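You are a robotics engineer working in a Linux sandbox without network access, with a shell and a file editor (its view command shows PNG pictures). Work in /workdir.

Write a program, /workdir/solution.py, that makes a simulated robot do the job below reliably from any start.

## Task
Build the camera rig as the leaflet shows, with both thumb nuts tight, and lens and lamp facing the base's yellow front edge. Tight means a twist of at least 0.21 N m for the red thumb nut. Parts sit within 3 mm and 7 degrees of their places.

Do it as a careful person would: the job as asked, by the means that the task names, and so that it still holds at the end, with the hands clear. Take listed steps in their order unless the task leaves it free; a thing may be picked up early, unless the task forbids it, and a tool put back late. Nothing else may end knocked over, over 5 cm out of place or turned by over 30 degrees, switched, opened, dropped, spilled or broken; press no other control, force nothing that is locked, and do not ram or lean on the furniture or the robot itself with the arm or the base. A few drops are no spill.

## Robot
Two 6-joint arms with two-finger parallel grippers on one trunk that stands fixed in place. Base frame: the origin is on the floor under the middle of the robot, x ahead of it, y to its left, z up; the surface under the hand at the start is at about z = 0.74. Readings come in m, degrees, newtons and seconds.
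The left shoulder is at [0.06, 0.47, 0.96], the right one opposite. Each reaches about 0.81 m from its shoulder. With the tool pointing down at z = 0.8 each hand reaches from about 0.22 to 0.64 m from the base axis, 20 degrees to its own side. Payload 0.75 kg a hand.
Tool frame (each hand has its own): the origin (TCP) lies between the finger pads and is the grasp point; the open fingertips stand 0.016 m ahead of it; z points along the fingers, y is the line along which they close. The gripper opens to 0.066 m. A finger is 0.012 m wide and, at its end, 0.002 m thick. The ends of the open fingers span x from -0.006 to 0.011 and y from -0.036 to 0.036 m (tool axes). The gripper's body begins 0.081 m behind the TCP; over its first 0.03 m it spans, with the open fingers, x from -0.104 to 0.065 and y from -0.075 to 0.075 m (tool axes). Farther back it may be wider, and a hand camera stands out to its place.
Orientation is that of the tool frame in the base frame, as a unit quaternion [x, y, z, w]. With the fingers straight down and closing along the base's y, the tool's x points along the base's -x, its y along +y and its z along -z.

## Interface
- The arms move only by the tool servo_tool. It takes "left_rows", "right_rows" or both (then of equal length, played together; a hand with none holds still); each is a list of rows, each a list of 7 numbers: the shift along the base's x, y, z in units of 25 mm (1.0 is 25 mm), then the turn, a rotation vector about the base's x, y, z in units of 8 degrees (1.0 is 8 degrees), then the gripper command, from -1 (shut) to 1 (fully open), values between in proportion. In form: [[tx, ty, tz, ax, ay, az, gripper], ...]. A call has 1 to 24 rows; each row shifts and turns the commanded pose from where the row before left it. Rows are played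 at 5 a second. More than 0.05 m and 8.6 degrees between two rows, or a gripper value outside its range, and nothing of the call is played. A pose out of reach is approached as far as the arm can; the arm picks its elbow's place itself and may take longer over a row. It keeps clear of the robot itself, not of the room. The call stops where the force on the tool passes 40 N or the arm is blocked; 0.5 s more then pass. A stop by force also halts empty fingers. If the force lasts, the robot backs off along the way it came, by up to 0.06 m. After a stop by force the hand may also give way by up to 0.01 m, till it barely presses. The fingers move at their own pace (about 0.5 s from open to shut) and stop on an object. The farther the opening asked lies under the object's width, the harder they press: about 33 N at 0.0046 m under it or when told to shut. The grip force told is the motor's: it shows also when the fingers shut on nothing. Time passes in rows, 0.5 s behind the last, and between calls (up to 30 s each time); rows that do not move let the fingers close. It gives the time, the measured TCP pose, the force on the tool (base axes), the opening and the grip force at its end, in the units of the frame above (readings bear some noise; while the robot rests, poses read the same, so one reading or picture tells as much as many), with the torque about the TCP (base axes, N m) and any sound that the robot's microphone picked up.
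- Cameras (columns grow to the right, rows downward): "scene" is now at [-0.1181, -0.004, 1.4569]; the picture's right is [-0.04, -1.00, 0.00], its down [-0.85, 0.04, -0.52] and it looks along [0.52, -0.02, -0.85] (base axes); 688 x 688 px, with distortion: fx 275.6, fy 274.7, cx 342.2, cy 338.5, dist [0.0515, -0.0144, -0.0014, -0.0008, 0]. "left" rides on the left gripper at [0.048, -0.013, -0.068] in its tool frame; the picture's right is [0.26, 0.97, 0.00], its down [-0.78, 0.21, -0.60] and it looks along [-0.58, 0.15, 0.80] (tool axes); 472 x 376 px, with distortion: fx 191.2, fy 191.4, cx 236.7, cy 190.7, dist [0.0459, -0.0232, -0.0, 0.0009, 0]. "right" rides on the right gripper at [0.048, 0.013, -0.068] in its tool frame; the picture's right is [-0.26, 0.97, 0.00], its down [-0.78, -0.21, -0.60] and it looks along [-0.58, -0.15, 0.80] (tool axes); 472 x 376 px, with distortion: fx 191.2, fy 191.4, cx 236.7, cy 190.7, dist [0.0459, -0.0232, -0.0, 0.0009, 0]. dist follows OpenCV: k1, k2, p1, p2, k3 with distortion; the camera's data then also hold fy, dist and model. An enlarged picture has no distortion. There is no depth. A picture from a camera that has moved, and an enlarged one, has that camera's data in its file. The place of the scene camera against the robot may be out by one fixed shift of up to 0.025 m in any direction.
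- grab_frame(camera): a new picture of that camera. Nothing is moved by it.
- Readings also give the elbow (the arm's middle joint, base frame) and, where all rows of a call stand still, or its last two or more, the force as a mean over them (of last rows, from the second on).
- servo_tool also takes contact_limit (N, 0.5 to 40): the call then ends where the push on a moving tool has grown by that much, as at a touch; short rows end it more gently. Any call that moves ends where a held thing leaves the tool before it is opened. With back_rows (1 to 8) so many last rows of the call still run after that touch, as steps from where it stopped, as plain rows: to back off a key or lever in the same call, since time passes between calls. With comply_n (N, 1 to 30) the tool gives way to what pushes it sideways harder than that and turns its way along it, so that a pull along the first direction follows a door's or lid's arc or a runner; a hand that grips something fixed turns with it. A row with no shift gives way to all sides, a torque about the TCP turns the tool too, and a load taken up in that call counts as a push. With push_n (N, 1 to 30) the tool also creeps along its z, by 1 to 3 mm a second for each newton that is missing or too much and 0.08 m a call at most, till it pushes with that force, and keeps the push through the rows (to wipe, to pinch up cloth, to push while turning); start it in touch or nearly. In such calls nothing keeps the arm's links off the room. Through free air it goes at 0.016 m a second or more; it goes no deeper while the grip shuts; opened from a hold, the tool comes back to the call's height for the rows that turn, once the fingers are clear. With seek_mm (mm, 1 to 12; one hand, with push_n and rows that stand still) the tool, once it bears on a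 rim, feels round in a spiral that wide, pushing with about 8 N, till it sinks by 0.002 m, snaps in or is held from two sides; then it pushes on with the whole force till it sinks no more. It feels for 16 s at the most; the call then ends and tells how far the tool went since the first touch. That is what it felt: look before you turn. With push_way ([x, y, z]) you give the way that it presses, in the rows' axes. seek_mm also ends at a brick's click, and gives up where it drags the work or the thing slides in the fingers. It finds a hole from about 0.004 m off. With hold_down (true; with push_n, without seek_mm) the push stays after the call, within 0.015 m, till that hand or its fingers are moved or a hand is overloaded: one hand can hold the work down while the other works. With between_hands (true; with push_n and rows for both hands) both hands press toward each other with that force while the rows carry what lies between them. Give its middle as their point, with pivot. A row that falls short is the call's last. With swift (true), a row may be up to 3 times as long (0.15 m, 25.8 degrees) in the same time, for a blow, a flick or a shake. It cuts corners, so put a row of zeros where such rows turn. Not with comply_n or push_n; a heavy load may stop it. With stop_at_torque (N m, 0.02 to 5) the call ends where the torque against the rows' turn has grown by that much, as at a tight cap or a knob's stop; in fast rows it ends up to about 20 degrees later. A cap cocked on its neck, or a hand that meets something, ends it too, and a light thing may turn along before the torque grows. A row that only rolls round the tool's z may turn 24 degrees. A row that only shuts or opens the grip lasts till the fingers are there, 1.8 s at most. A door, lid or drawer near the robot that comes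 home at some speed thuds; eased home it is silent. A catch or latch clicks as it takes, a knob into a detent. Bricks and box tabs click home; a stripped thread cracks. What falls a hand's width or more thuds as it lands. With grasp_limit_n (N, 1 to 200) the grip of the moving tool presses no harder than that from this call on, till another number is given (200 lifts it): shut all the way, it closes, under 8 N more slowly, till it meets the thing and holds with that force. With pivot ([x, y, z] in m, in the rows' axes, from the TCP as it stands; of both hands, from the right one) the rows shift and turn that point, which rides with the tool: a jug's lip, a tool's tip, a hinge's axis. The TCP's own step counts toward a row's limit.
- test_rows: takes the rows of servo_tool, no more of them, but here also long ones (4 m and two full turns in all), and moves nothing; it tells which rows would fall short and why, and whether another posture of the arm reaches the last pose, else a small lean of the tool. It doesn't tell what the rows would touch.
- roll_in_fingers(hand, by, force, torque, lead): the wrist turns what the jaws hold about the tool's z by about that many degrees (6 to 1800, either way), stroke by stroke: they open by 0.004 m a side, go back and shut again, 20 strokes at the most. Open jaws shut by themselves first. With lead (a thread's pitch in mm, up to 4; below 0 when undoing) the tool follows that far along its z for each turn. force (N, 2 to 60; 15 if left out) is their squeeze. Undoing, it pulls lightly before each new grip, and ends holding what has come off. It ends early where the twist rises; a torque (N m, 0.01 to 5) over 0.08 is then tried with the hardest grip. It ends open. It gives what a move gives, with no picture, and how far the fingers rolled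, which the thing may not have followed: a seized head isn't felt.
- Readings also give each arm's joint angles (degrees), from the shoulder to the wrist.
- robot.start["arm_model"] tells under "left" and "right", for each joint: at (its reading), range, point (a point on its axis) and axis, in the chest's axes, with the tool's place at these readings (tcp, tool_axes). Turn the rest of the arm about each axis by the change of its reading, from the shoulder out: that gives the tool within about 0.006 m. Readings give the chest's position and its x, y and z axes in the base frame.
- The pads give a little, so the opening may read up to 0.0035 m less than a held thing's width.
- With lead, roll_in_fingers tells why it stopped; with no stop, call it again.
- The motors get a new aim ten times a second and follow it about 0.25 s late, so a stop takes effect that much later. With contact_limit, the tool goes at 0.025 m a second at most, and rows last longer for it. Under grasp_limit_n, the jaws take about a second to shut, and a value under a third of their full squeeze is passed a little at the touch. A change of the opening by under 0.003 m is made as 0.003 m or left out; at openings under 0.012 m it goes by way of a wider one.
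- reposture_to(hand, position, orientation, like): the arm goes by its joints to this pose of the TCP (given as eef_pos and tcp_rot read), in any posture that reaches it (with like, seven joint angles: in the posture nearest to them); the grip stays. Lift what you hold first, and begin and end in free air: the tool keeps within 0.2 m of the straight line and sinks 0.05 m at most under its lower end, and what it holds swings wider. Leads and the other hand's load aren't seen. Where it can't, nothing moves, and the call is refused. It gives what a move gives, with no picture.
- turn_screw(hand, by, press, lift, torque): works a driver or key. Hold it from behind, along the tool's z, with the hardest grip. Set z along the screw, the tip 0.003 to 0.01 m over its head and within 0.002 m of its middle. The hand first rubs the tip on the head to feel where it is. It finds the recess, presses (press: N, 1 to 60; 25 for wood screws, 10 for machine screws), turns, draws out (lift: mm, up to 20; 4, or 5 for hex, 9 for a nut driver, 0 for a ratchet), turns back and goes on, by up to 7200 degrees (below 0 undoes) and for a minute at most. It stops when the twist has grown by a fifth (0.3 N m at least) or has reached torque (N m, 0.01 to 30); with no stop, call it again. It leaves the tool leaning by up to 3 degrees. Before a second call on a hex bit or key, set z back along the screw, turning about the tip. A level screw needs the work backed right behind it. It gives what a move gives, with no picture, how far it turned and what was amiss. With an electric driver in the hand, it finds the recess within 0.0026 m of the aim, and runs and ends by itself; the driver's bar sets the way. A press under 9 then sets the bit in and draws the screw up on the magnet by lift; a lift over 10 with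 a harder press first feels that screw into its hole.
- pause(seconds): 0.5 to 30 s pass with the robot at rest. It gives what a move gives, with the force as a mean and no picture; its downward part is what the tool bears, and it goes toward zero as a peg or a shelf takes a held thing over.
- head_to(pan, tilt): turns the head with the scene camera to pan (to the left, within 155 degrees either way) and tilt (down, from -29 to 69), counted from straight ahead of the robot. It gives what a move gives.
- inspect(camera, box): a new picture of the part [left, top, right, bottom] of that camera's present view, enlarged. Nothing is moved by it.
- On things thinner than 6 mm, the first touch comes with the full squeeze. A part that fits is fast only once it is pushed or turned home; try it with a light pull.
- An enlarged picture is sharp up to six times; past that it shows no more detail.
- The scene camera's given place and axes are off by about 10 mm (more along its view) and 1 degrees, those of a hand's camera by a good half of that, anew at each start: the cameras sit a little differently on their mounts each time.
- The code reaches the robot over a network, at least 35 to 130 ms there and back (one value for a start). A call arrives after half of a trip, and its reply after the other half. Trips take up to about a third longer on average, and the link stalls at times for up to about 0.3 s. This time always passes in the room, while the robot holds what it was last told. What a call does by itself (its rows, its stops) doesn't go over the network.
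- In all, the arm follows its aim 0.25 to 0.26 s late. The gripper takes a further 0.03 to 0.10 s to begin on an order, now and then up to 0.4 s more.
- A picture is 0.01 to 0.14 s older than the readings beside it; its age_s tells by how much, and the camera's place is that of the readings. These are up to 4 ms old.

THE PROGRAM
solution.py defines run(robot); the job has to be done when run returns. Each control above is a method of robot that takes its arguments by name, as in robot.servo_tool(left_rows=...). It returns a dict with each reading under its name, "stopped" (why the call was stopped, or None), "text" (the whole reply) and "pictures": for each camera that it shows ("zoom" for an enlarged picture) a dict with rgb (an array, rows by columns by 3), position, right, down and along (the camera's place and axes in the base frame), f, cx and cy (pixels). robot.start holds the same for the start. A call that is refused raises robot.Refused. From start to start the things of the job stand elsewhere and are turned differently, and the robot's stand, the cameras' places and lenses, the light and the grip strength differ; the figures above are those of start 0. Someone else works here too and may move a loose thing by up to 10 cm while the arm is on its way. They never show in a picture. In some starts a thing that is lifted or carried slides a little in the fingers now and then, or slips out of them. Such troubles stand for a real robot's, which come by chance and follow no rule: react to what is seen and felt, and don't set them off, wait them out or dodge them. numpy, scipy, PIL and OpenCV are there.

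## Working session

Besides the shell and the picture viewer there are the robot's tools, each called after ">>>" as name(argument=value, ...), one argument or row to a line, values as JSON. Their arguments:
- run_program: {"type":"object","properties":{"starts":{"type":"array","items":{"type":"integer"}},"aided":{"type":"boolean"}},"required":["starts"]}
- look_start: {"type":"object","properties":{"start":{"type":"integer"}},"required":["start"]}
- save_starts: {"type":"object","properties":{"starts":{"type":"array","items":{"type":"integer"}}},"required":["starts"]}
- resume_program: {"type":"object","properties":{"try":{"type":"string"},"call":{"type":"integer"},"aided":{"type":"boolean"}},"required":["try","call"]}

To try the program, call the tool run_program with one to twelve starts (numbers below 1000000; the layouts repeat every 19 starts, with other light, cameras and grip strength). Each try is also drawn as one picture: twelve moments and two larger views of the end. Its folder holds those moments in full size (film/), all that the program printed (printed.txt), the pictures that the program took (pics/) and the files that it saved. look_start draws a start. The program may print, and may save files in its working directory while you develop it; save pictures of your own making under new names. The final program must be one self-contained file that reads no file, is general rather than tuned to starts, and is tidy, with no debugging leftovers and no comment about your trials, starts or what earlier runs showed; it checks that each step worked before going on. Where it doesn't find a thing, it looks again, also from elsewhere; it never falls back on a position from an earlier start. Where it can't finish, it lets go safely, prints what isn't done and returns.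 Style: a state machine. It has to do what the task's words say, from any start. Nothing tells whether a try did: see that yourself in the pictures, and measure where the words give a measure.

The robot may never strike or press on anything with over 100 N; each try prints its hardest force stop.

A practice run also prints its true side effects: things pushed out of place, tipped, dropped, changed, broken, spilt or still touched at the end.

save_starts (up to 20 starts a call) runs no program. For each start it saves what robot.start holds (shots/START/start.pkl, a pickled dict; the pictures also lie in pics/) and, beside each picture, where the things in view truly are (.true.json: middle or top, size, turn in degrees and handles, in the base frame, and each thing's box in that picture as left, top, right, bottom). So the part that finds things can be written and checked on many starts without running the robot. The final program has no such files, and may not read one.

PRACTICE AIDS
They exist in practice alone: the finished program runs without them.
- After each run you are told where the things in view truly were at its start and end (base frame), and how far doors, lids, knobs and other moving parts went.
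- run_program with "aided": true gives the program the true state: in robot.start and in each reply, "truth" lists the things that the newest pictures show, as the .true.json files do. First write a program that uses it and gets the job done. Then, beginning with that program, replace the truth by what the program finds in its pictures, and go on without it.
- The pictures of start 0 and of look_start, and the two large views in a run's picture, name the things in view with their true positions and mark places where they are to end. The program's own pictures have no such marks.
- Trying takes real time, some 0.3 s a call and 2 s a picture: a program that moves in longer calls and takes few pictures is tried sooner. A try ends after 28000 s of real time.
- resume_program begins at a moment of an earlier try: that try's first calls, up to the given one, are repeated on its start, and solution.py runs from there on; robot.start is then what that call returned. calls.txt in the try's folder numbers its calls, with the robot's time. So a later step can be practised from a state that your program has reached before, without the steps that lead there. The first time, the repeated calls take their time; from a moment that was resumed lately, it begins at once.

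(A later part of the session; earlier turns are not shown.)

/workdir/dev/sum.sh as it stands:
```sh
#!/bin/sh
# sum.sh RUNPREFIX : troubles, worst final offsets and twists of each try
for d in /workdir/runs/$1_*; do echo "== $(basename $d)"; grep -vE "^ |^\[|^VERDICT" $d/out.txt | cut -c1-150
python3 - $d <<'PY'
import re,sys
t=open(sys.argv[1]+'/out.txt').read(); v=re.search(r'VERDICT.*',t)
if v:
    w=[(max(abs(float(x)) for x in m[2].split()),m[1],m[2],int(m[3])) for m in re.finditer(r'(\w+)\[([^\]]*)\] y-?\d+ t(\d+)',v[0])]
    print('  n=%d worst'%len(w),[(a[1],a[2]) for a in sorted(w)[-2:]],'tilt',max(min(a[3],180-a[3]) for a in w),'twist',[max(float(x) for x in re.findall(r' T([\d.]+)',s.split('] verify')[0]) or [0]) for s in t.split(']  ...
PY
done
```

>>> run_program(
  starts=[112,113,114,115,116,117,118,119,120,121,122,123],
  aided=true,
)

```text
start 112: the program ran to its end; ended at 1118 s after 785 calls; force stops 0; side effects: none; picture: runs/033_start112/film.png
truly, at the start (base frame, m): camera rig base middle [0.454, -0.103, 0.755], turned -67.0 degrees; square post middle [0.536, 0.209, 0.798], turned -91.0 degrees; square post middle [0.535, 0.139, 0.798], turned -91.0 degrees; blue cross bar middle [0.448, 0.286, 0.767], turned -1.0 degrees; camera cradle middle [0.501, -0.322, 0.767], turned -86.0 degrees; small camera middle [0.413, -0.336, 0.783], turned -66.0 degrees; small video lamp middle [0.456, 0.211, 0.783], turned -91.0 degrees; amber lamp filter middle [0.455, 0.146, 0.775], turned -91.0 degrees; stick microphone middle [0.556, -0.547, 0.751], turned 4.0 degrees; yellow windscreen middle [0.426, -0.454, 0.78], turned -86.0 degrees; green battery pack middle [0.337, -0.4, 0.772], turned -98.0 degrees; red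 thumb nut middle [0.371, 0.213, 0.767], turned -91.0 degrees; red thumb nut middle [0.37, 0.145, 0.767], turned -91.0 degrees; first gear tray middle [0.446, 0.211, 0.75], turned -91.0 degrees; second gear tray middle [0.417, -0.394, 0.75], turned -86.0 degrees; letter p block middle [0.532, 0.433, 0.753], turned -98.0 degrees
truly, at the end (base frame, m): camera rig base middle [0.292, -0.021, 0.755], turned -84.0 degrees; square post middle [0.315, 0.044, 0.804], turned 4.0 degrees; square post middle [0.329, -0.079, 0.804], turned -175.0 degrees; blue cross bar middle [0.322, -0.018, 0.842], turned -83.0 degrees; camera cradle middle [0.322, -0.018, 0.856], turned -84.0 degrees; small camera middle [0.318, -0.018, 0.889], turned -84.0 degrees; small video lamp middle [0.309, 0.095, 0.872], turned -83.0 degrees; amber lamp filter middle [0.303, 0.094, 0.892], turned 97.0 degrees; stick microphone middle [0.335, -0.131, 0.876], turned 122.0 degrees; yellow windscreen middle [0.336, -0.131, 0.909], turned -29.0 degrees; green battery pack middle [0.26, -0.024, 0.773], turned -84.0 degrees; red thumb nut middle [0.315, 0.044, 0.856], turned 151.0 degrees; red thumb nut middle [0.329, -0.079, 0.856], turned -13.0 degrees; letter z block middle [0.532, 0.497, 0.753], turned -170.0 degrees; second gear tray middle [0.417, -0.394, 0.75], turned -86.0 degrees

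start 113: the program ran to its end; ended at 1317 s after 957 calls; force stops 0; side effects: none; picture: runs/033_start113/film.png
truly, at the start (base frame, m): camera rig base middle [0.571, -0.084, 0.755], turned -16.0 degrees; square post middle [0.601, 0.174, 0.798], turned -89.0 degrees; square post middle [0.602, 0.104, 0.798], turned -89.0 degrees; blue cross bar middle [0.51, 0.247, 0.767], turned 1.0 degrees; camera cradle middle [0.599, -0.56, 0.754], turned -15.0 degrees; small camera middle [0.541, -0.342, 0.783], turned -70.0 degrees; small video lamp middle [0.521, 0.172, 0.783], turned -89.0 degrees; amber lamp filter middle [0.522, 0.107, 0.775], turned -89.0 degrees; stick microphone middle [0.518, -0.565, 0.751], turned -1.0 degrees; yellow windscreen middle [0.545, -0.46, 0.78], turned -90.0 degrees; green battery pack middle [0.46, -0.4, 0.772], turned -102.0 degrees; red thumb nut middle [0.436, 0.171, 0.767], turned -89.0 degrees; red thumb nut middle [0.437, 0.103, 0.767], turned -89.0 degrees; first gear tray middle [0.511, 0.172, 0.75], turned -89.0 degrees; second gear tray middle [0.54, -0.4, 0.75], turned -90.0 degrees
truly, at the end (base frame, m): camera rig base middle [0.334, -0.015, 0.755], turned -59.0 degrees; square post middle [0.327, 0.053, 0.804], turned -59.0 degrees; square post middle [0.392, -0.052, 0.804], turned -150.0 degrees; blue cross bar middle [0.359, 0.0, 0.842], turned -58.0 degrees; camera cradle middle [0.359, 0.001, 0.856], turned 122.0 degrees; small camera middle [0.355, -0.001, 0.889], turned -58.0 degrees; small video lamp middle [0.299, 0.097, 0.872], turned -59.0 degrees; amber lamp filter middle [0.294, 0.094, 0.892], turned -59.0 degrees; stick microphone middle [0.419, -0.096, 0.876],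 turned 27.0 degrees; yellow windscreen middle [0.419, -0.095, 0.909], turned 65.0 degrees; green battery pack middle [0.306, -0.031, 0.773], turned -58.0 degrees; red thumb nut middle [0.327, 0.053, 0.857], turned -58.0 degrees; red thumb nut middle [0.392, -0.052, 0.856], turned 29.0 degrees

start 114: the program ran to its end; ended at 1311 s after 933 calls; force stops 0; side effects: none; picture: runs/033_start114/film.png
truly, at the start (base frame, m): camera rig base middle [0.438, -0.029, 0.755], turned 161.0 degrees; square post middle [0.507, 0.21, 0.798], turned -101.0 degrees; square post middle [0.494, 0.142, 0.798], turned -101.0 degrees; blue cross bar middle [0.433, 0.301, 0.767], turned -11.0 degrees; camera cradle middle [0.548, -0.478, 0.759], turned -178.0 degrees; small camera middle [0.44, -0.29, 0.783], turned -70.0 degrees; small video lamp middle [0.429, 0.226, 0.783], turned -101.0 degrees; amber lamp filter middle [0.416, 0.162, 0.775], turned -101.0 degrees; stick microphone middle [0.624, -0.346, 0.751], turned 91.0 degrees; yellow windscreen middle [0.444, -0.408, 0.78], turned -90.0 degrees; green battery pack middle [0.359, -0.348, 0.772], turned -102.0 degrees; red thumb nut middle [0.345, 0.242, 0.767], turned -101.0 degrees; red thumb nut middle [0.332, 0.175, 0.767], turned -101.0 degrees; first gear tray middle [0.419, 0.227, 0.75], turned -101.0 degrees; letter p block middle [0.532, 0.483, 0.753], turned -98.0 degrees; camera rig leaflet middle [0.72, -0.012, 0.873], turned -87.0 degrees
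truly, at the end (base frame, m): camera rig base middle [0.341, 0.004, 0.755], turned 167.0 degrees; square post middle [0.274, -0.012, 0.804], turned -105.0 degrees; blue cross bar middle [0.334, -0.025, 0.842], turned 168.0 degrees; camera cradle middle [0.335, -0.025, 0.856], turned 168.0 degrees; small camera middle [0.336, -0.02, 0.889], turned 168.0 degrees; small video lamp middle [0.446, -0.05, 0.872], turned 167.0 degrees; amber lamp filter middle [0.447, -0.044, 0.892], turned -13.0 degrees; stick microphone middle [0.223, -0.001, 0.876], turned -173.0 degrees; yellow windscreen middle [0.222, -0.001, 0.909], turned 129.0 degrees; green battery pack middle [0.348, 0.036, 0.773], turned -13.0 degrees; red thumb nut middle [0.274, -0.012, 0.856], turned 97.0 degrees; red thumb nut middle [0.395, -0.039, 0.856], turned -62.0 degrees; letter z block middle [0.532, 0.547, 0.753], turned -170.0 degrees; letter p block middle [0.532, 0.483, 0.753], turned -98.0 degrees

start 115: the program ran to its end; ended at 1276 s after 877 calls; force stops 0; side effects: none; picture: runs/033_start115/film.png
truly, at the start (base frame, m): camera rig base middle [0.464, -0.088, 0.755], turned -15.0 degrees; square post middle [0.536, 0.162, 0.798], turned -90.0 degrees; square post middle [0.536, 0.092, 0.798], turned -90.0 degrees; blue cross bar middle [0.446, 0.237, 0.767], turned 0.0 degrees; camera cradle middle [0.585, -0.303, 0.759], turned 21.0 degrees; small camera middle [0.432, -0.324, 0.783], turned -55.0 degrees; small video lamp middle [0.456, 0.162, 0.783], turned -90.0 degrees; amber lamp filter middle [0.456, 0.097, 0.775], turned -90.0 degrees; stick microphone middle [0.551, -0.426, 0.787], turned -75.0 degrees; yellow windscreen middle [0.466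, -0.438, 0.78], turned -75.0 degrees; green battery pack middle [0.368, -0.401, 0.772], turned -87.0 degrees; red thumb nut middle [0.371, 0.162, 0.767], turned -90.0 degrees; red thumb nut middle [0.371, 0.094, 0.767], turned -90.0 degrees; first gear tray middle [0.446, 0.162, 0.75], turned -90.0 degrees; second gear tray middle [0.446, -0.381, 0.75], turned -75.0 degrees
truly, at the end (base frame, m): camera rig base middle [0.343, -0.071, 0.755], turned -24.0 degrees; square post middle [0.299, -0.019, 0.804], turned 155.0 degrees; square post middle [0.412, -0.068, 0.804], turned -116.0 degrees; blue cross bar middle [0.356, -0.044, 0.842], turned -23.0 degrees; camera cradle middle [0.355, -0.044, 0.856], turned 157.0 degrees; small camera middle [0.353, -0.049, 0.889], turned -23.0 degrees; small video lamp middle [0.251, 0.001, 0.872], turned -23.0 degrees; amber lamp filter middle [0.248, -0.005, 0.892], turned 157.0 degrees; stick microphone middle [0.46, -0.089, 0.876], turned 30.0 degrees; yellow windscreen middle [0.46, -0.09, 0.909], turned -168.0 degrees; green battery pack middle [0.331, -0.1, 0.773], turned 156.0 degrees; red thumb nut middle [0.299, -0.019, 0.856], turned 9.0 degrees; red thumb nut middle [0.412, -0.068, 0.856], turned -108.0 degrees; letter z block middle [0.532, 0.547, 0.753], turned -170.0 degrees; second gear tray middle [0.446, -0.381, 0.75], turned -75.0 degrees; letter p block middle [0.532, 0.483, 0.753], turned -98.0 degrees

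start 116: the program ran to its end; ended at 1146 s after 769 calls; force stops 0; side effects: none; picture: runs/033_start116/film.png
truly, at the start (base frame, m): camera rig base middle [0.522, -0.005, 0.755], turned -93.0 degrees; square post middle [0.584, 0.264, 0.798], turned -92.0 degrees; square post middle [0.581, 0.194, 0.798], turned -92.0 degrees; blue cross bar middle [0.496, 0.342, 0.767], turned -2.0 degrees; camera cradle middle [0.605, -0.17, 0.754], turned 153.0 degrees; small camera middle [0.505, -0.242, 0.783], turned -87.0 degrees; small video lamp middle [0.504, 0.267, 0.783], turned -92.0 degrees; amber lamp filter middle [0.501, 0.202, 0.775], turned -92.0 degrees; stick microphone middle [0.434, -0.461, 0.751], turned 163.0 degrees; yellow windscreen middle [0.474, -0.356, 0.78], turned -107.0 degrees; green battery pack middle [0.411, -0.274, 0.772], turned -119.0 degrees; red thumb nut middle [0.419, 0.269, 0.767], turned -92.0 degrees; red thumb nut middle [0.416, 0.201, 0.767], turned -92.0 degrees; first gear tray middle [0.494, 0.267, 0.75], turned -92.0 degrees; second gear tray middle [0.487, -0.297, 0.75], turned -107.0 degrees
truly, at the end (base frame, m): camera rig base middle [0.344, 0.013, 0.755], turned -81.0 degrees; square post middle [0.364, 0.079, 0.804], turned 7.0 degrees; square post middle [0.384, -0.044, 0.804], turned -172.0 degrees; blue cross bar middle [0.374, 0.017, 0.842], turned -80.0 degrees; camera cradle middle [0.374, 0.017, 0.856], turned 99.0 degrees; small camera middle [0.371, 0.017, 0.889], turned -81.0 degrees; small video lamp middle [0.355, 0.13, 0.872], turned -80.0 degrees; amber lamp filter middle [0.349, 0.129, 0.892], turned 100.0 degrees; stick microphone middle [0.393, -0.095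, 0.876], turned -34.0 degrees; yellow windscreen middle [0.394, -0.095, 0.909], turned -123.0 degrees; green battery pack middle [0.314, 0.007, 0.773], turned 99.0 degrees; red thumb nut middle [0.364, 0.079, 0.856], turned -123.0 degrees; red thumb nut middle [0.384, -0.044, 0.856], turned -108.0 degrees

start 117: the program ran to its end; ended at 1174 s after 795 calls; force stops 0; side effects: none; picture: runs/033_start117/film.png
truly, at the start (base frame, m): camera rig base middle [0.532, 0.03, 0.755], turned -162.0 degrees; square post middle [0.626, 0.329, 0.798], turned -81.0 degrees; square post middle [0.637, 0.26, 0.798], turned -81.0 degrees; blue cross bar middle [0.525, 0.389, 0.767], turned 9.0 degrees; camera cradle middle [0.697, -0.189, 0.758], turned -125.0 degrees; small camera middle [0.513, -0.183, 0.783], turned -62.0 degrees; small video lamp middle [0.547, 0.317, 0.783], turned -81.0 degrees; amber lamp filter middle [0.557, 0.252, 0.775], turned -81.0 degrees; stick microphone middle [0.536, -0.406, 0.751], turned 6.0 degrees; yellow windscreen middle [0.534, -0.299, 0.78], turned -82.0 degrees; green battery pack middle [0.442, -0.253, 0.772], turned -94.0 degrees; red thumb nut middle [0.463, 0.304, 0.767], turned -81.0 degrees; red thumb nut middle [0.473, 0.236, 0.767], turned -81.0 degrees; second gear tray middle [0.521, -0.241, 0.75], turned -81.0 degrees; first gear tray middle [0.537, 0.315, 0.75], turned -81.0 degrees
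truly, at the end (base frame, m): camera rig base middle [0.346, 0.07, 0.755], turned -128.0 degrees; square post middle [0.407, 0.101, 0.804], turned 140.0 degrees; square post middle [0.331, 0.002, 0.804], turned -128.0 degrees; blue cross bar middle [0.369, 0.051, 0.842], turned 53.0 degrees; camera cradle middle [0.369, 0.051, 0.856], turned -128.0 degrees; small camera middle [0.366, 0.054, 0.889], turned -128.0 degrees; small video lamp middle [0.437, 0.142, 0.872], turned -126.0 degrees; amber lamp filter middle [0.432, 0.145, 0.892], turned 54.0 degrees; stick microphone middle [0.299, -0.039, 0.876], turned -51.0 degrees; yellow windscreen middle [0.299, -0.039, 0.909], turned 94.0 degrees; green battery pack middle [0.321, 0.089, 0.773], turned -128.0 degrees; red thumb nut middle [0.407, 0.101, 0.856], turned -112.0 degrees; red thumb nut middle [0.331, 0.002, 0.856], turned -33.0 degrees

start 118: the program ran to its end; ended at 1109 s after 799 calls; force stops 0; side effects: none; picture: runs/033_start118/film.png
truly, at the start (base frame, m): camera rig base middle [0.495, 0.026, 0.755], turned -174.0 degrees; square post middle [0.575, 0.284, 0.798], turned -104.0 degrees; square post middle [0.558, 0.216, 0.798], turned -104.0 degrees; blue cross bar middle [0.506, 0.378, 0.767], turned -14.0 degrees; camera cradle middle [0.484, -0.457, 0.754], turned -1.0 degrees; small camera middle [0.473, -0.244, 0.783], turned -69.0 degrees; small video lamp middle [0.497, 0.303, 0.783], turned -104.0 degrees; amber lamp filter middle [0.482, 0.24, 0.775], turned -104.0 degrees; stick microphone middle [0.565, -0.37, 0.787], turned -89.0 degrees; yellow windscreen middle [0.48, -0.362, 0.78], turned -89.0 degrees; green battery pack middle [0.394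, -0.304, 0.772], turned -101.0 degrees; red thumb nut middle [0.415, 0.324, 0.767], turned -104.0 degrees; red thumb nut middle [0.399, 0.258, 0.767], turned -104.0 degrees; first gear tray middle [0.488, 0.306, 0.75], turned -104.0 degrees; second gear tray middle [0.474, -0.302, 0.75], turned -89.0 degrees
truly, at the end (base frame, m): camera rig base middle [0.369, 0.074, 0.755], turned -132.0 degrees; square post middle [0.432, 0.1, 0.804], turned -132.0 degrees; square post middle [0.35, 0.008, 0.804], turned -133.0 degrees; blue cross bar middle [0.391, 0.054, 0.842], turned -131.0 degrees; camera cradle middle [0.392, 0.054, 0.856], turned -132.0 degrees; small camera middle [0.388, 0.057, 0.889], turned -132.0 degrees; small video lamp middle [0.465, 0.14, 0.872], turned -131.0 degrees; amber lamp filter middle [0.46, 0.144, 0.892], turned 49.0 degrees; stick microphone middle [0.317, -0.032, 0.876], turned 92.0 degrees; yellow windscreen middle [0.317, -0.032, 0.909], turned 95.0 degrees; green battery pack middle [0.345, 0.096, 0.773], turned 48.0 degrees; red thumb nut middle [0.432, 0.1, 0.856], turned -18.0 degrees; red thumb nut middle [0.35, 0.008, 0.856], turned -76.0 degrees

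start 119: the program ran to its end; ended at 1202 s after 896 calls; force stops 0; side effects: none; picture: runs/033_start119/film.png
truly, at the start (base frame, m): camera rig base middle [0.433, -0.091, 0.755], turned -3.0 degrees; square post middle [0.483, 0.246, 0.798], turned -96.0 degrees; square post middle [0.476, 0.176, 0.798], turned -96.0 degrees; blue cross bar middle [0.402, 0.33, 0.767], turned -6.0 degrees; camera cradle middle [0.496, -0.264, 0.767], turned -70.0 degrees; small camera middle [0.414, -0.3, 0.783], turned -50.0 degrees; small video lamp middle [0.404, 0.255, 0.783], turned -96.0 degrees; amber lamp filter middle [0.397, 0.19, 0.775], turned -96.0 degrees; stick microphone middle [0.542, -0.391, 0.787], turned -70.0 degrees; yellow windscreen middle [0.458, -0.411, 0.78], turned -70.0 degrees; green battery pack middle [0.358, -0.383, 0.772], turned -82.0 degrees; red thumb nut middle [0.319, 0.264, 0.767], turned -96.0 degrees; red thumb nut middle [0.312, 0.196, 0.767], turned -96.0 degrees; first gear tray middle [0.394, 0.256, 0.75], turned -96.0 degrees; second gear tray middle [0.433, -0.356, 0.75], turned -70.0 degrees; letter p block middle [0.532, 0.533, 0.753], turned -98.0 degrees
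truly, at the end (base frame, m): camera rig base middle [0.354, -0.053, 0.755], turned -46.0 degrees; square post middle [0.332, 0.013, 0.804], turned -138.0 degrees; square post middle [0.419, -0.076, 0.804], turned -47.0 degrees; blue cross bar middle [0.375, -0.031, 0.842], turned 135.0 degrees; camera cradle middle [0.375, -0.031, 0.856], turned -46.0 degrees; small camera middle [0.372, -0.035, 0.889], turned -46.0 degrees; small video lamp middle [0.295, 0.05, 0.872], turned -45.0 degrees; amber lamp filter middle [0.291, 0.045, 0.892], turned 135.0 degrees; stick microphone middle [0.455, -0.111, 0.876], turned -37.0 degrees; yellow windscreen middle [0.456, -0.111, 0.909], turned -149.0 degrees; green battery pack middle [0.331, -0.075, 0.773], turned 134.0 degrees; red thumb nut middle [0.332, 0.013, 0.856], turned -82.0 degrees; red thumb nut middle [0.419, -0.076, 0.856], turned 117.0 degrees; letter z block middle [0.532, 0.597, 0.753], turned -170.0 degrees; letter p block middle [0.532, 0.533, 0.753], turned -98.0 degrees

start 120: the program ran to its end; ended at 1268 s after 852 calls; force stops 0; side effects: none; picture: runs/033_start120/film.png
truly, at the start (base frame, m): camera rig base middle [0.451, -0.106, 0.755], turned -107.0 degrees; square post middle [0.532, 0.184, 0.798], turned -90.0 degrees; square post middle [0.532, 0.114, 0.798], turned -90.0 degrees; blue cross bar middle [0.442, 0.26, 0.767], turned 0.0 degrees; camera cradle middle [0.586, -0.343, 0.754], turned -81.0 degrees; small camera middle [0.405, -0.376, 0.783], turned -63.0 degrees; small video lamp middle [0.452, 0.185, 0.783], turned -90.0 degrees; amber lamp filter middle [0.452, 0.12, 0.775], turned -90.0 degrees; stick microphone middle [0.511, -0.492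, 0.787], turned -83.0 degrees; yellow windscreen middle [0.425, -0.493, 0.78], turned -83.0 degrees; green battery pack middle [0.333, -0.444, 0.772], turned -95.0 degrees; red thumb nut middle [0.367, 0.185, 0.767], turned -90.0 degrees; red thumb nut middle [0.367, 0.117, 0.767], turned -90.0 degrees; first gear tray middle [0.442, 0.185, 0.75], turned -90.0 degrees; second gear tray middle [0.412, -0.434, 0.75], turned -83.0 degrees; camera rig leaflet middle [0.744, -0.15, 0.873], turned -83.0 degrees
truly, at the end (base frame, m): camera rig base middle [0.285, -0.057, 0.755], turned -87.0 degrees; square post middle [0.311, 0.007, 0.805], turned -89.0 degrees; square post middle [0.318, -0.118, 0.804], turned -179.0 degrees; blue cross bar middle [0.315, -0.055, 0.842], turned -87.0 degrees; camera cradle middle [0.315, -0.055, 0.856], turned 93.0 degrees; small camera middle [0.311, -0.055, 0.889], turned -87.0 degrees; small video lamp middle [0.308, 0.059, 0.872], turned -86.0 degrees; amber lamp filter middle [0.301, 0.059, 0.892], turned 94.0 degrees; stick microphone middle [0.321, -0.169, 0.876], turned -85.0 degrees; yellow windscreen middle [0.32, -0.17, 0.909], turned 157.0 degrees; green battery pack middle [0.253, -0.059, 0.773], turned -87.0 degrees; red thumb nut middle [0.318, -0.118, 0.856], turned 76.0 degrees; red thumb nut middle [0.311, 0.007, 0.857], turned 123.0 degrees; second gear tray middle [0.412, -0.434, 0.75], turned -83.0 degrees; letter z block middle [0.532, 0.497, 0.753], turned -170.0 degrees

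start 121: the program ran to its end; ended at 1145 s after 804 calls; force stops 0; side effects: none; picture: runs/033_start121/film.png
truly, at the start (base frame, m): camera rig base middle [0.522, -0.04, 0.755], turned -98.0 degrees; square post middle [0.557, 0.253, 0.798], turned -83.0 degrees; square post middle [0.565, 0.183, 0.798], turned -83.0 degrees; blue cross bar middle [0.459, 0.317, 0.767], turned 7.0 degrees; camera cradle middle [0.353, -0.211, 0.754], turned -5.0 degrees; small camera middle [0.453, -0.32, 0.783], turned -75.0 degrees; small video lamp middle [0.478, 0.243, 0.783], turned -83.0 degrees; amber lamp filter middle [0.485, 0.179, 0.775], turned -83.0 degrees; stick microphone middle [0.53, -0.456, 0.787], turned -95.0 degrees; yellow windscreen middle [0.447, -0.439, 0.78], turned -95.0 degrees; green battery pack middle [0.367, -0.371, 0.772], turned -107.0 degrees; red thumb nut middle [0.393, 0.233, 0.767], turned -83.0 degrees; red thumb nut middle [0.401, 0.166, 0.767], turned -83.0 degrees; first gear tray middle [0.468, 0.242, 0.75], turned -83.0 degrees; second gear tray middle [0.447, -0.378, 0.75], turned -95.0 degrees
truly, at the end (base frame, m): camera rig base middle [0.327, -0.011, 0.755], turned -107.0 degrees; square post middle [0.374, 0.039, 0.804], turned -110.0 degrees; square post middle [0.338, -0.079, 0.804], turned 163.0 degrees; blue cross bar middle [0.356, -0.02, 0.842], turned -107.0 degrees; camera cradle middle [0.356, -0.019, 0.856], turned 73.0 degrees; small camera middle [0.352, -0.018, 0.889], turned -107.0 degrees; small video lamp middle [0.39, 0.09, 0.872], turned -108.0 degrees; amber lamp filter middle [0.384, 0.092, 0.892], turned 72.0 degrees; stick microphone middle [0.323, -0.128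, 0.876], turned 106.0 degrees; yellow windscreen middle [0.323, -0.128, 0.909], turned 112.0 degrees; green battery pack middle [0.298, -0.002, 0.773], turned -107.0 degrees; red thumb nut middle [0.338, -0.079, 0.856], turned 126.0 degrees; red thumb nut middle [0.374, 0.039, 0.856], turned -24.0 degrees

start 122: the program ran to its end; ended at 1176 s after 826 calls; force stops 0; side effects: none; picture: runs/033_start122/film.png
truly, at the start (base frame, m): camera rig base middle [0.458, 0.006, 0.755], turned -72.0 degrees; square post middle [0.538, 0.321, 0.798], turned -85.0 degrees; square post middle [0.545, 0.251, 0.798], turned -85.0 degrees; blue cross bar middle [0.442, 0.387, 0.767], turned 5.0 degrees; camera cradle middle [0.306, -0.14, 0.759], turned -17.0 degrees; small camera middle [0.426, -0.257, 0.783], turned -69.0 degrees; small video lamp middle [0.459, 0.314, 0.783], turned -85.0 degrees; amber lamp filter middle [0.465, 0.249, 0.775], turned -85.0 degrees; stick microphone middle [0.624, -0.434, 0.751], turned -88.0 degrees; yellow windscreen middle [0.431, -0.375, 0.78], turned -89.0 degrees; green battery pack middle [0.345, -0.316, 0.772], turned -101.0 degrees; red thumb nut middle [0.374, 0.306, 0.767], turned -85.0 degrees; red thumb nut middle [0.38, 0.238, 0.767], turned -85.0 degrees; first gear tray middle [0.449, 0.313, 0.75], turned -85.0 degrees; second gear tray middle [0.425, -0.315, 0.75], turned -89.0 degrees; letter p block middle [0.532, 0.533, 0.753], turned -98.0 degrees
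truly, at the end (base frame, m): camera rig base middle [0.325, 0.056, 0.755], turned -117.0 degrees; square post middle [0.38, 0.098, 0.804], turned 61.0 degrees; square post middle [0.324, -0.012, 0.804], turned -27.0 degrees; blue cross bar middle [0.352, 0.043, 0.842], turned 63.0 degrees; camera cradle middle [0.352, 0.043, 0.856], turned 63.0 degrees; small camera middle [0.348, 0.045, 0.889], turned -117.0 degrees; small video lamp middle [0.403, 0.145, 0.872], turned -116.0 degrees; amber lamp filter middle [0.397, 0.148, 0.892], turned -116.0 degrees; stick microphone middle [0.301, -0.059, 0.876], turned -22.0 degrees; yellow windscreen middle [0.3, -0.06, 0.909], turned 58.0 degrees; green battery pack middle [0.297, 0.072, 0.773], turned 63.0 degrees; red thumb nut middle [0.38, 0.098, 0.856], turned -69.0 degrees; red thumb nut middle [0.324, -0.012, 0.856], turned 97.0 degrees; letter z block middle [0.532, 0.597, 0.753], turned -170.0 degrees; letter p block middle [0.532, 0.533, 0.753], turned -98.0 degrees

start 123: the program ran to its end; ended at 1093 s after 771 calls; force stops 0; side effects: none; picture: runs/033_start123/film.png
truly, at the start (base frame, m): camera rig base middle [0.43, -0.018, 0.755], turned -118.0 degrees; square post middle [0.502, 0.268, 0.798], turned -95.0 degrees; square post middle [0.495, 0.198, 0.798], turned -95.0 degrees; blue cross bar middle [0.419, 0.351, 0.767], turned -5.0 degrees; camera cradle middle [0.56, -0.269, 0.767], turned -100.0 degrees; small camera middle [0.471, -0.26, 0.783], turned -80.0 degrees; small video lamp middle [0.422, 0.275, 0.783], turned -95.0 degrees; amber lamp filter middle [0.416, 0.211, 0.775], turned -95.0 degrees; stick microphone middle [0.536, -0.402, 0.787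], turned -100.0 degrees; yellow windscreen middle [0.454, -0.378, 0.78], turned -100.0 degrees; green battery pack middle [0.381, -0.304, 0.772], turned -112.0 degrees; red thumb nut middle [0.337, 0.283, 0.767], turned -95.0 degrees; red thumb nut middle [0.331, 0.216, 0.767], turned -95.0 degrees; first gear tray middle [0.412, 0.276, 0.75], turned -95.0 degrees; second gear tray middle [0.46, -0.318, 0.75], turned -100.0 degrees
truly, at the end (base frame, m): camera rig base middle [0.328, 0.05, 0.755], turned -104.0 degrees; square post middle [0.372, 0.104, 0.804], turned -106.0 degrees; square post middle [0.342, -0.017, 0.804], turned 74.0 degrees; blue cross bar middle [0.357, 0.042, 0.842], turned -104.0 degrees; camera cradle middle [0.357, 0.042, 0.856], turned -104.0 degrees; small camera middle [0.353, 0.044, 0.889], turned -104.0 degrees; small video lamp middle [0.385, 0.153, 0.872], turned -104.0 degrees; amber lamp filter middle [0.379, 0.153, 0.892], turned -104.0 degrees; stick microphone middle [0.33, -0.068, 0.876], turned 81.0 degrees; yellow windscreen middle [0.33, -0.068, 0.909], turned -60.0 degrees; green battery pack middle [0.297, 0.058, 0.773], turned 76.0 degrees; red thumb nut middle [0.372, 0.104, 0.856], turned 18.0 degrees; red thumb nut middle [0.343, -0.017, 0.856], turned -78.0 degrees; letter z block middle [0.532, 0.597, 0.753], turned -170.0 degrees
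```

```bash
cd /workdir && dev/sum.sh 033 | cut -c1-200; python3 dev/t_off.py 33
```

```text
== 033_start112
the base is not where it should be
The rig is built.
END t=1118 calls=785 cpu=100
  n=12 worst [('micr', '-0.1 1.3 -0.5'), ('wind', '0.0 2.3 -1.0')] tilt 0 twist [0.46, 0.4]
== 033_start113
The rig is built.
END t=1317 calls=957 cpu=125
  n=12 worst [('lamp', '0.0 -1.4 0.0'), ('wind', '-1.6 1.7 -1.0')] tilt 0 twist [0.43, 0.37]
== 033_start114
the nut is not where it should be
the base is not where it should be
The rig is built.
END t=1311 calls=933 cpu=161
  n=12 worst [('wind', '0.8 1.6 -1.0'), ('post', '123.7 0.7 -0.5')] tilt 0 twist [0.41, 0.43]
== 033_start115
the battery does not sit right
The rig is built.
END t=1276 calls=877 cpu=121
  n=12 worst [('micr', '0.2 1.1 -0.5'), ('came', '0.2 -1.7 -0.3')] tilt 0 twist [0.48, 0.42]
== 033_start116
The rig is built.
END t=1145 calls=769 cpu=102
  n=12 worst [('batt', '1.2 1.6 0.0'), ('wind', '0.5 2.5 -1.0')] tilt 1 twist [0.43, 0.39]
== 033_start117
The rig is built.
END t=1174 calls=795 cpu=103
  n=12 worst [('lamp', '1.2 -1.7 0.0'), ('filt', '2.0 -0.7 0.0')] tilt 0 twist [0.41, 0.4]
== 033_start118
The rig is built.
END t=1109 calls=799 cpu=103
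  n=12 worst [('micr', '-0.4 2.3 -0.5'), ('wind', '-0.4 2.3 -1.0')] tilt 0 twist [0.39, 0.38]
== 033_start119
the battery is not where it should be
the left arm was stopped: stopped in row 6 (left hand): the held thing left the tool; the commanded pose is now the measured one
the bar has slid in the fingers
The rig is built.
END t=1202 calls=896 cpu=115
  n=12 worst [('micr', '-2.1 2.4 -0.5'), ('wind', '-1.4 3.1 -1.0')] tilt 0 twist [0.36, 0.43]
== 033_start120
the post has slid to the fingertips and is put back
the camera is not where it should be
The rig is built.
END t=1267 calls=852 cpu=146
  n=12 worst [('filt', '-1.0 -0.3 0.0'), ('wind', '0.7 -1.0 -1.0')] tilt 0 twist [0.44, 0.41]
== 033_start121
The rig is built.
END t=1145 calls=804 cpu=118
  n=12 worst [('batt', '-0.1 1.8 0.0'), ('filt', '-1.2 2.1 0.0')] tilt 0 twist [0.48, 0.39]
== 033_start122
The rig is built.
END t=1176 calls=826 cpu=120
  n=12 worst [('wind', '0.7 0.4 -1.0'), ('batt', '-1.5 0.0 0.0')] tilt 0 twist [0.45, 0.41]
== 033_start123
The rig is built.
END t=1092 calls=771 cpu=94
  n=12 worst [('lamp', '0.3 1.3 0.0'), ('filt', '1.7 2.3 0.0')] tilt 0 twist [0.4, 0.48]
12
batt [-0.03  0.4 ] [0.68 0.7 ] max 2.0 >3: 0
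p1 [10.19 -0.28] [34.23  0.49] max 123.7 >3: 1
p2 [-0.12  0.36] [0.5  0.39] max 1.0 >3: 0
bar [ 0.12 -0.01] [0.61 0.32] max 1.3 >3: 0
n1 [-0.14  0.44] [0.52 0.37] max 1.0 >3: 0
n2 [-0.14 -0.36] [0.5  0.39] max 1.1 >3: 0
lamp [-0.03 -0.25] [0.71 1.02] max 2.1 >3: 0
crad [-0.23  0.02] [0.66 0.3 ] max 1.3 >3: 0
mic [-0.33  1.08] [0.7  0.73] max 3.2 >3: 1
filt [0.24 0.3 ] [0.97 1.07] max 2.9 >3: 0
cam [-0.31 -0.26] [0.42 0.75] max 1.7 >3: 0
wind [-0.02  1.18] [0.83 1.19] max 3.4 >3: 1
bar twist rel posts (mm at 114):
033_start114   167 shift [-61.93  -0.68] twist 0.6 posts 0.0 l lllr wind-mic [0.9 0.2]
033_start118  -132 shift [-0.23  0.43] twist 2.0 posts 0.6 l ll wind-mic [0. 0.]
033_start117  -128 shift [0.47 0.1 ] twist 0.7 posts 0.9 l ll wind-mic [0. 0.]
033_start122  -117 shift [0.02 0.18] twist 0.3 posts 0.1 l ll wind-mic [ 1.3 -0.4]
033_start121  -107 shift [-0.65  0.15] twist -0.7 posts 0.1 l lrl wind-mic [0. 0.]
033_start123  -104 shift [1.22 0.67] twist -0.6 posts 0.2 l ll wind-mic [0. 0.]
033_start120   -87 shift [-0.42  0.52] twist -0.1 posts 0.5 l lrl wind-mic [ 1.  -1.1]
033_start112   -84 shift [0.53 0.07] twist 0.7 posts 0.9 l lrl wind-mic [0.1 1. ]
033_start116   -81 shift [0.3  0.12] twist 0.8 posts 0.5 l lrl wind-mic [0.2 1. ]
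033_start113   -59 shift [-0.25 -0.27] twist 1.1 posts 1.6 l lrl wind-mic [-0.8  0.6]
033_start119   -46 shift [-0.78  0.27] twist 1.2 posts 0.7 ll lrl wind-mic [0.7 0.7]
033_start115   -24 shift [ 0.2 -0.3] twist 0.6 posts 1.1 l lrl wind-mic [ 0.4 -0.9]
```

```bash
cd /workdir && for s in 114 115; do echo "=== $s"; grep -nE -B12 -A8 "^the " runs/033_start$s/out.txt | grep -vE "slide \[|settle" | cut -c1-150 | head -70; done
```

```text
=== 114
189-  L56 ag0.77 h0.3/0.2 s0.74 f0.66 d0.1/0.3 off[-0.1 0.7 0.3]/0.6 E[2 0 0] t1
190-   grip 35.5 0N
192-[429 #335] verify 
193-  L57 ag0.77 h0.6/0.2 s0.75 f0.66 d0.6/0.5 off[-0.4 0.8 0.8]/1.0 E[1 -0 1] t0
194-[429 #338] choose 
195-[429 #338] pick nut left w26 c0.1 0>0
196-  L58 ag0.33 h0.0/0.0 s0.00 f0.02 d0.0/0.0 E[13 69 0] t0
197-  recapture nut rivals 1+36 moved 0.0 (1.0s)
198-  L59 ag0.33 h0.0/0.0 s0.00 f0.02 d0.0/0.0 E[13 69 0] t0
199:the nut is not where it should be
200-[437 #342] recover 
201- survey S4 nut moved 92 nut+1 nut+1 cradle+1 microphone+1 windscreen+3 (2s)
202- final bat 0.60/1.1/1 pos 0.60/0.2/1 pos 0.60/0.4/0 bar 0.65/0.9/1
203-[450 #352] choose 
204-[450 #352] pick nut left w26 c0.2 0>0
205-  L60 ag0.64 h1.7/0.2 s0.55 f0.46 d1.3/1.1 E[-1 2 1] t0
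206-  recapture nut rivals 1+36 moved 1.1 (0.9s)
207-  L61 ag0.64 h0.1/0.1 s0.56 f0.47 d0.8/0.5 E[-1 3 1] t0
--
462-   grip 2.6 33N
464-  L137 ag0.66 h0.8/0.1 s0.69 f0.55 d0.9/1.1 E[-1 1 1] t0
465-[1156 #804] carry 
466-  L138 ag0.77 h1.2/0.2 s0.78 f0.42 d2.0/1.4 off[-3.0 -3.8 65.5]/2.4 E[0 -0 1] t2
467-  recapture filter rivals 0+36 moved 0.8 (1.4s)
468-  L139 ag0.77 h0.2/0.0 s0.78 f0.37 d0.3/0.2 off[-2.7 -3.9 65.0]/2.2 E[1 -0 0] t2
469-[1164 #809] insert 
471-  L140 ag0.75 h0.8/0.1 s0.74 f0.39 d0.2/0.1 off[2.3 -1.8 50.6]/0.4 E[2 0 -0] t0
472-  recapture base rivals 0+36 moved 0.0 (0.3s)
473-  L141 ag0.74 h0.4/0.0 s0.76 f0.37 d0.0/0.1 off[2.7 -1.9 50.4]/0.4 E[2 0 -1] t0
474:the base is not where it should be
475-[1168 #813] recover 
476-   grip 2.6 33N
477- survey S5 windscreen+3 (0s)
478-[1173 #820] carry 
479-  L142 ag0.76 h0.6/0.2 s0.71 f0.37 d0.3/0.2 E[1 0 0] t0
480-  recapture filter rivals 0+36 moved 0.1 (1.5s)
481-  L143 ag0.75 h0.2/0.1 s0.70 f0.35 d0.4/0.3 E[2 -0 0] t0
482-[1176 #824] insert 
=== 115
61-   dip 14.2 went[-2.2 -3.4 -10.6] F[-1 -1 3] off[-0.4 -0.9 5.6]
62-[187 #112] push_home 
64-  L23 ag0.72 h0.2/0.1 s0.56 f0.49 d1.5/1.2 off[-0.1 0.9 1.1]/1.1 E[-1 0 1] t0
65-  recapture battery rivals 0+36 moved 0.8 (1.5s)
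66-  L24 ag0.71 h0.1/0.0 s0.57 f0.51 d0.2/0.4 off[0.0 1.5 1.4]/2.6 E[-1 1 1] t0
67-   grip 52.4 0N
69-[196 #119] verify 
70-  L25 ag0.75 h0.5/0.1 s0.65 f0.55 d2.5/3.5 off[-0.9 -0.3 2.8]/0.9 E[-2 0 3] t0
71-  recapture battery rivals 0+36 moved 0.3 (1.3s)
72-  L26 ag0.75 h0.1/0.0 s0.65 f0.55 d0.2/0.3 off[-0.9 -0.3 2.8]/0.9 E[-2 0 3] t0
73:the battery does not sit right
74-[196 #122] choose 
75-[196 #122] pick battery right w38 c0.3 0>0
76-  L27 ag0.73 h1.2/0.5 s0.67 f0.56 d2.3/1.0 off[1.6 -1.7 2.4]/180.0 E[1 -1 2] t0
78-  L28 ag0.75 h0.7/0.2 s0.73 f0.61 d1.2/1.2 off[1.0 -0.9 1.4]/179.7 E[0 -0 1] t0
81-  L29 ag0.73 h0.3/0.1 s0.66 f0.54 d0.2/0.1 off[1.1 -0.9 1.3]/179.8 E[0 -0 1] t0
```

```bash
cd /workdir && cat src/60_sight.py
```

```text
class Sight:
    """Keeps the model in step with what the cameras show."""

    def __init__(self, cameras, bench):
        self.cameras, self.bench = cameras, bench

    # With the scene camera

    def tiles(self):
        return [self.cameras.close_up(self.cameras.head, np.array([[x, y + side, TABLE_Z + 0.02] for x in (0.22, 0.75) for side in (-0.24, 0.24)]))
                for y in (0.34, -0.03, -0.4)]

    def survey(self, with_parts=True):
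        """Looks over the table, and searches for each loose thing that is not where the model has it."""
        bench, whole, tiles = self.bench, self.cameras.whole(self.cameras.head), self.tiles()
        large, first = [bench.base] + bench.trays, not bench.base.found
        head = Prior(whole.camera, (2, 2, 30), (1, 1, 0.1)) if first else Prior(whole.camera, 0.3, 0.03)
        for part in large:
            if first:
                bench.chart = Chart(whole)
            if not part.found or firmness(self._fit_things(tiles, [part], 4).outlines, part) < 0.3:
                Search(bench, part, [whole]).run()
            if not bench.base.found:
                raise Lost("the base is not in sight")
            if first:
                self._place_head(whole, tiles, head)
        large = [part for part in large if part.found]
        outlines = self._fit_things(tiles, large, 15, head).outlines
        for part in large:
            if firmness(outlines, part) < 0.5:
                self.recapture([best_view(tiles, part.centre)], part, 24, part.local)
        self._fit_things(tiles, large, 4, head)
        if first:
            bench.chart = Chart(whole, large)
        if with_parts:
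            loose = sorted((part for part in bench.parts if not part.seated), key=lambda part: PLAINEST_FIRST.index(part.kind.paint))
            for part in loose:
                part.found = part.found and not part.ruled_out() and Search(bench, part, tiles).refine() > 0.25
            for part in loose:
                if not part.found:
                    Search(bench, part, tiles).run()

    def _place_head(self, whole, tiles, prior):
        """Fits the scene camera's height and lean from many guesses, since a rim's upper and lower edge are easily confused."""
        things, rng, trials = self.bench.things, np.random.default_rng(0), []
        head, begun = whole.camera, whole.camera.local
        seen = [(thing, thing.pose, whole.project(thing.centre)[0]) for thing in things]
        for k, step in enumerate(rng.multivariate_normal(np.zeros(6), prior.covariance, 24)):
            head.local = nudged(begun, step * k / 24)
            for thing, T, pixel in seen:
                centre = carry(T, thing.shape.centre)
                thing.put(shifted(T, whole.on_level(pixel + rng.normal(0, 1, 2), centre[2])[0] - centre))
            Fit([(tile, things, self.bench.scene) for tile in tiles], [thing.prior(15) for thing in things] + [prior], ((4, 5), (2, 5)), 150)
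            outlines = self._fit_things(tiles, things, 15, prior).outlines
            trials.append((sum(support(outlines, thing) + firmness(outlines, thing) for thing in things), [body.local for body in things + [head]]))
        for body, local in zip(things + [head], max(trials, key=lambda trial: trial[0])[1]):
            body.local = local

    def doubtful(self):
        """The seated parts that the scene camera does not show in their seats; a part that it does show vouches for its carriers."""
        seated = [part for part in self.bench.parts if part.seated]
        corners = np.concatenate([carry(part.pose, part.shape.corners) for part in seated + [self.bench.base]])
        view = self.cameras.close_up(self.cameras.head, corners)
        fit = self._fit_things([view], [self.bench.base] + seated, 2, Prior(view.camera, 0.3, 0.05))
        shown = [part for part in seated if firmness(fit.outlines, part) > 0.2 and part.in_place()]
        vouched = {body for part in shown for body in part.lineage()}
        return [part for part in seated if part not in vouched and not (part.kind is POST and self.bench.bar in vouched)]

    def _fit_things(self, views, things, slack, *priors):
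        scene = self.bench.scene
        return Fit([(view, things, scene) for view in views], [thing.prior(slack) for thing in things] + list(priors), ((2, 4), (1, 4), (1, 3)))

    # With a hand's camera

    def views(self, arm, part=None, goal=None):
        """A part is looked at closely; on the way to its goal it is also watched by the scene camera."""
        views = [self.cameras.whole(arm.camera)]
        if part is not None and not part.kind.large:
            points = np.concatenate([carry(T, part.shape.corners) for T in (part.pose, part.pose if goal is None else goal)])
            views.append(self.cameras.close_up(arm.camera, points.mean(axis=0) + 1.2 * (points - points.mean(axis=0))))
            if goal is not None:
                views.append(self.cameras.close_up(self.cameras.head, np.r_[points, [self.bench.base.centre]]))
        return views

    def look(self, arm, part, slack=1.0, goal=None):
        """Fits the model to new pictures, and tells whether they show the part where the model then has it.

        Near the part's seat the hand's camera has to show the rest of the rig as well.
        """
        views, expected, base = self.views(arm, part, goal), part.local, self.bench.base
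        outlines = self.register(arm, views, part, slack)
        rig = [thing for thing in self.bench.things if base in thing.lineage() and thing is not part]
        if part.carrier and norm(part.astray()[:3]) < 0.07 and firmness(outlines[:2], *rig) < 0.2:
            self.recapture(views[:1], base, 36, base.local)
            outlines = self.register(arm, views[:2], part, slack)
            if firmness(outlines, *rig) < 0.2:
                raise Lost("the base is not where it should be")
        poor = support(outlines, part) < 0.58 or firmness(outlines, part) < 0.42 or part.kind.apart(part.local, expected) > 3 * MM
        if poor or part.rivals:
            self.recapture(views, part, 36 * poor, expected)
            outlines = self.register(arm, views, part, slack, near=True)
        return support(outlines, part) > 0.33 and firmness(outlines, part) > 0.12

    def confirm(self, arm, part, slack=1.0, goal=None):
        if not self.look(arm, part, slack, goal):
            part.refuted += [part.pose] * (part.parent is None)
            raise Lost(f"the {part.name} is not where it should be")

    def seek(self, arm, part):
        """Searches for a missing part in what the hand's camera shows, and tells how well it was found."""
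        views, part.found = self.views(arm), False
        self.register(arm, views)
        return Search(self.bench, part, views).run()

    def in_view(self, view):
        """The things that a view shows large enough to be fitted."""
        things, scene_view = [], view.camera is self.cameras.head
        for thing in self.bench.things:
            pixels, depth = view.project(carry(thing.pose, thing.kind.skin[::7]))
            near = scene_view | (depth > 0.02) & (depth < (0.5 if thing.kind.large else 0.3))
            if np.mean(view.holds(pixels) & near) > 0.1:
                things.append(thing)
        return things

    def register(self, arm, views, part=None, slack=1.0, near=False):
        """Fits the hand and the things before it to the views, coarsely first unless they are near already.

        What the pictures do not bear out is taken back.
        """
        scene, head = self.bench.scene, self.cameras.head
        shots = [(view, self.in_view(view), scene) for view in views]
        if not shots[0][1]:
            return []
        things = [thing for thing in self.bench.things if any(thing in shot[1] for shot in shots)]
        before = {body: body.local for body in things + [arm.hand, head]}
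        priors = [arm.prior()] + [thing.prior(slack if thing is part else 1) for thing in things]
        doubt = np.sqrt(priors[0].covariance.diagonal())
        reach = 3 * (norm(doubt[3:]) + norm(doubt[:3]) / 0.2) / 1.7
        marks = [thing for thing in shots[0][1] if thing is not arm.held]
        if marks and reach > 5 * DEG and not near:
            aim_camera(views[0], marks, scene, arm.hand, reach)
            Fit(shots[:1], priors[:1], ((4, 4), (2, 6), (2, 4)), 120)
        if not near:
            Fit(shots[:1], priors, ((4, 5),) * (slack > 3) + ((2, 4), (1, 4)), 150)
        if views[-1].camera is head and shots[-1][1]:
            priors.append(Prior(head, 1, 0.2))
            Fit(shots[-1:], priors[-1:], ((2, 6),), 120)
        fit = Fit([shot for shot in shots if shot[1]], priors, ((1, 4 if near else 6), (1, 4), (1, 3)), 250)
        borne = fit.agreement() > 0.35 and (part is None or support(fit.outlines, part) > 0.33)
        for body, local in before.items():
            if not borne or body in things and support(fit.outlines, body) < 0.2:
                body.local = local
        if borne:
            arm.learn(fit.covariance(arm.hand))
        return fit.outlines

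    def recapture(self, views, part, count, expected):
        """Tries a part where it was expected, in the poses that the search could not rule out, and in so many others nearby.

        If none of them suits a part that has been handled, it is tried farther off and leaning.
        """
        shots, start, rest = [(view, [part], self.bench.scene) for view in views], part.local, part.rest
        wide, close = (shots[:1], ((4, 5), (2, 4))), (shots[1:] or shots, ((4, 8), (4, 5), (2, 6), (2, 4)))

        def steps(prior, count):
            return enumerate(np.random.default_rng(0).multivariate_normal(np.zeros(6), prior.covariance, count))

        def best_of(trials):
            return max((tried(*trial[1:]) for trial in sorted(trials, key=lambda trial: -trial[0])[:4]), key=lambda trial: trial[0])

        def tried(local, rest, lead_in=None):
            part.local, part.rest = local, rest
            if lead_in:
                Fit(lead_in[0], [part.wide_prior() if rest is None else part.prior(4)], lead_in[1], 80)
            part.rest = rest = part.local if rest is None else rest
            outlines = Fit(shots, [part.prior(3)], ((1, 5), (1, 3)), 100).outlines
            favour = 0.1 * ramp(part.kind.apart(part.local, expected), 7 * MM, 2 * MM)
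            return (support(outlines, part) + firmness(outlines, part) + favour) * self.bench.possible(part), part.local, rest

        near, far = steps(part.prior(4), count), steps(part.wide_prior(), 5 * count)
        found = [tried(start, rest), tried(expected, rest), tried(expected, rest, close)] + [tried(T, T, wide) for T in part.rivals]
        best = best_of(found + [tried(nudged((start, expected)[k % 2], step), rest, close if k % 3 else wide) for k, step in near])
        if count and best[0] < 0.95 and part.handled and not part.seated:
            other = best_of([tried(nudged(start, step), None, close if k % 3 else wide) for k, step in far])
            best = other if other[0] > max(best[0] + 0.2, 1) else best
        part.local, part.rest = best[1:] if best[0] > 0.7 else (start, rest)
        part.rivals = []
```

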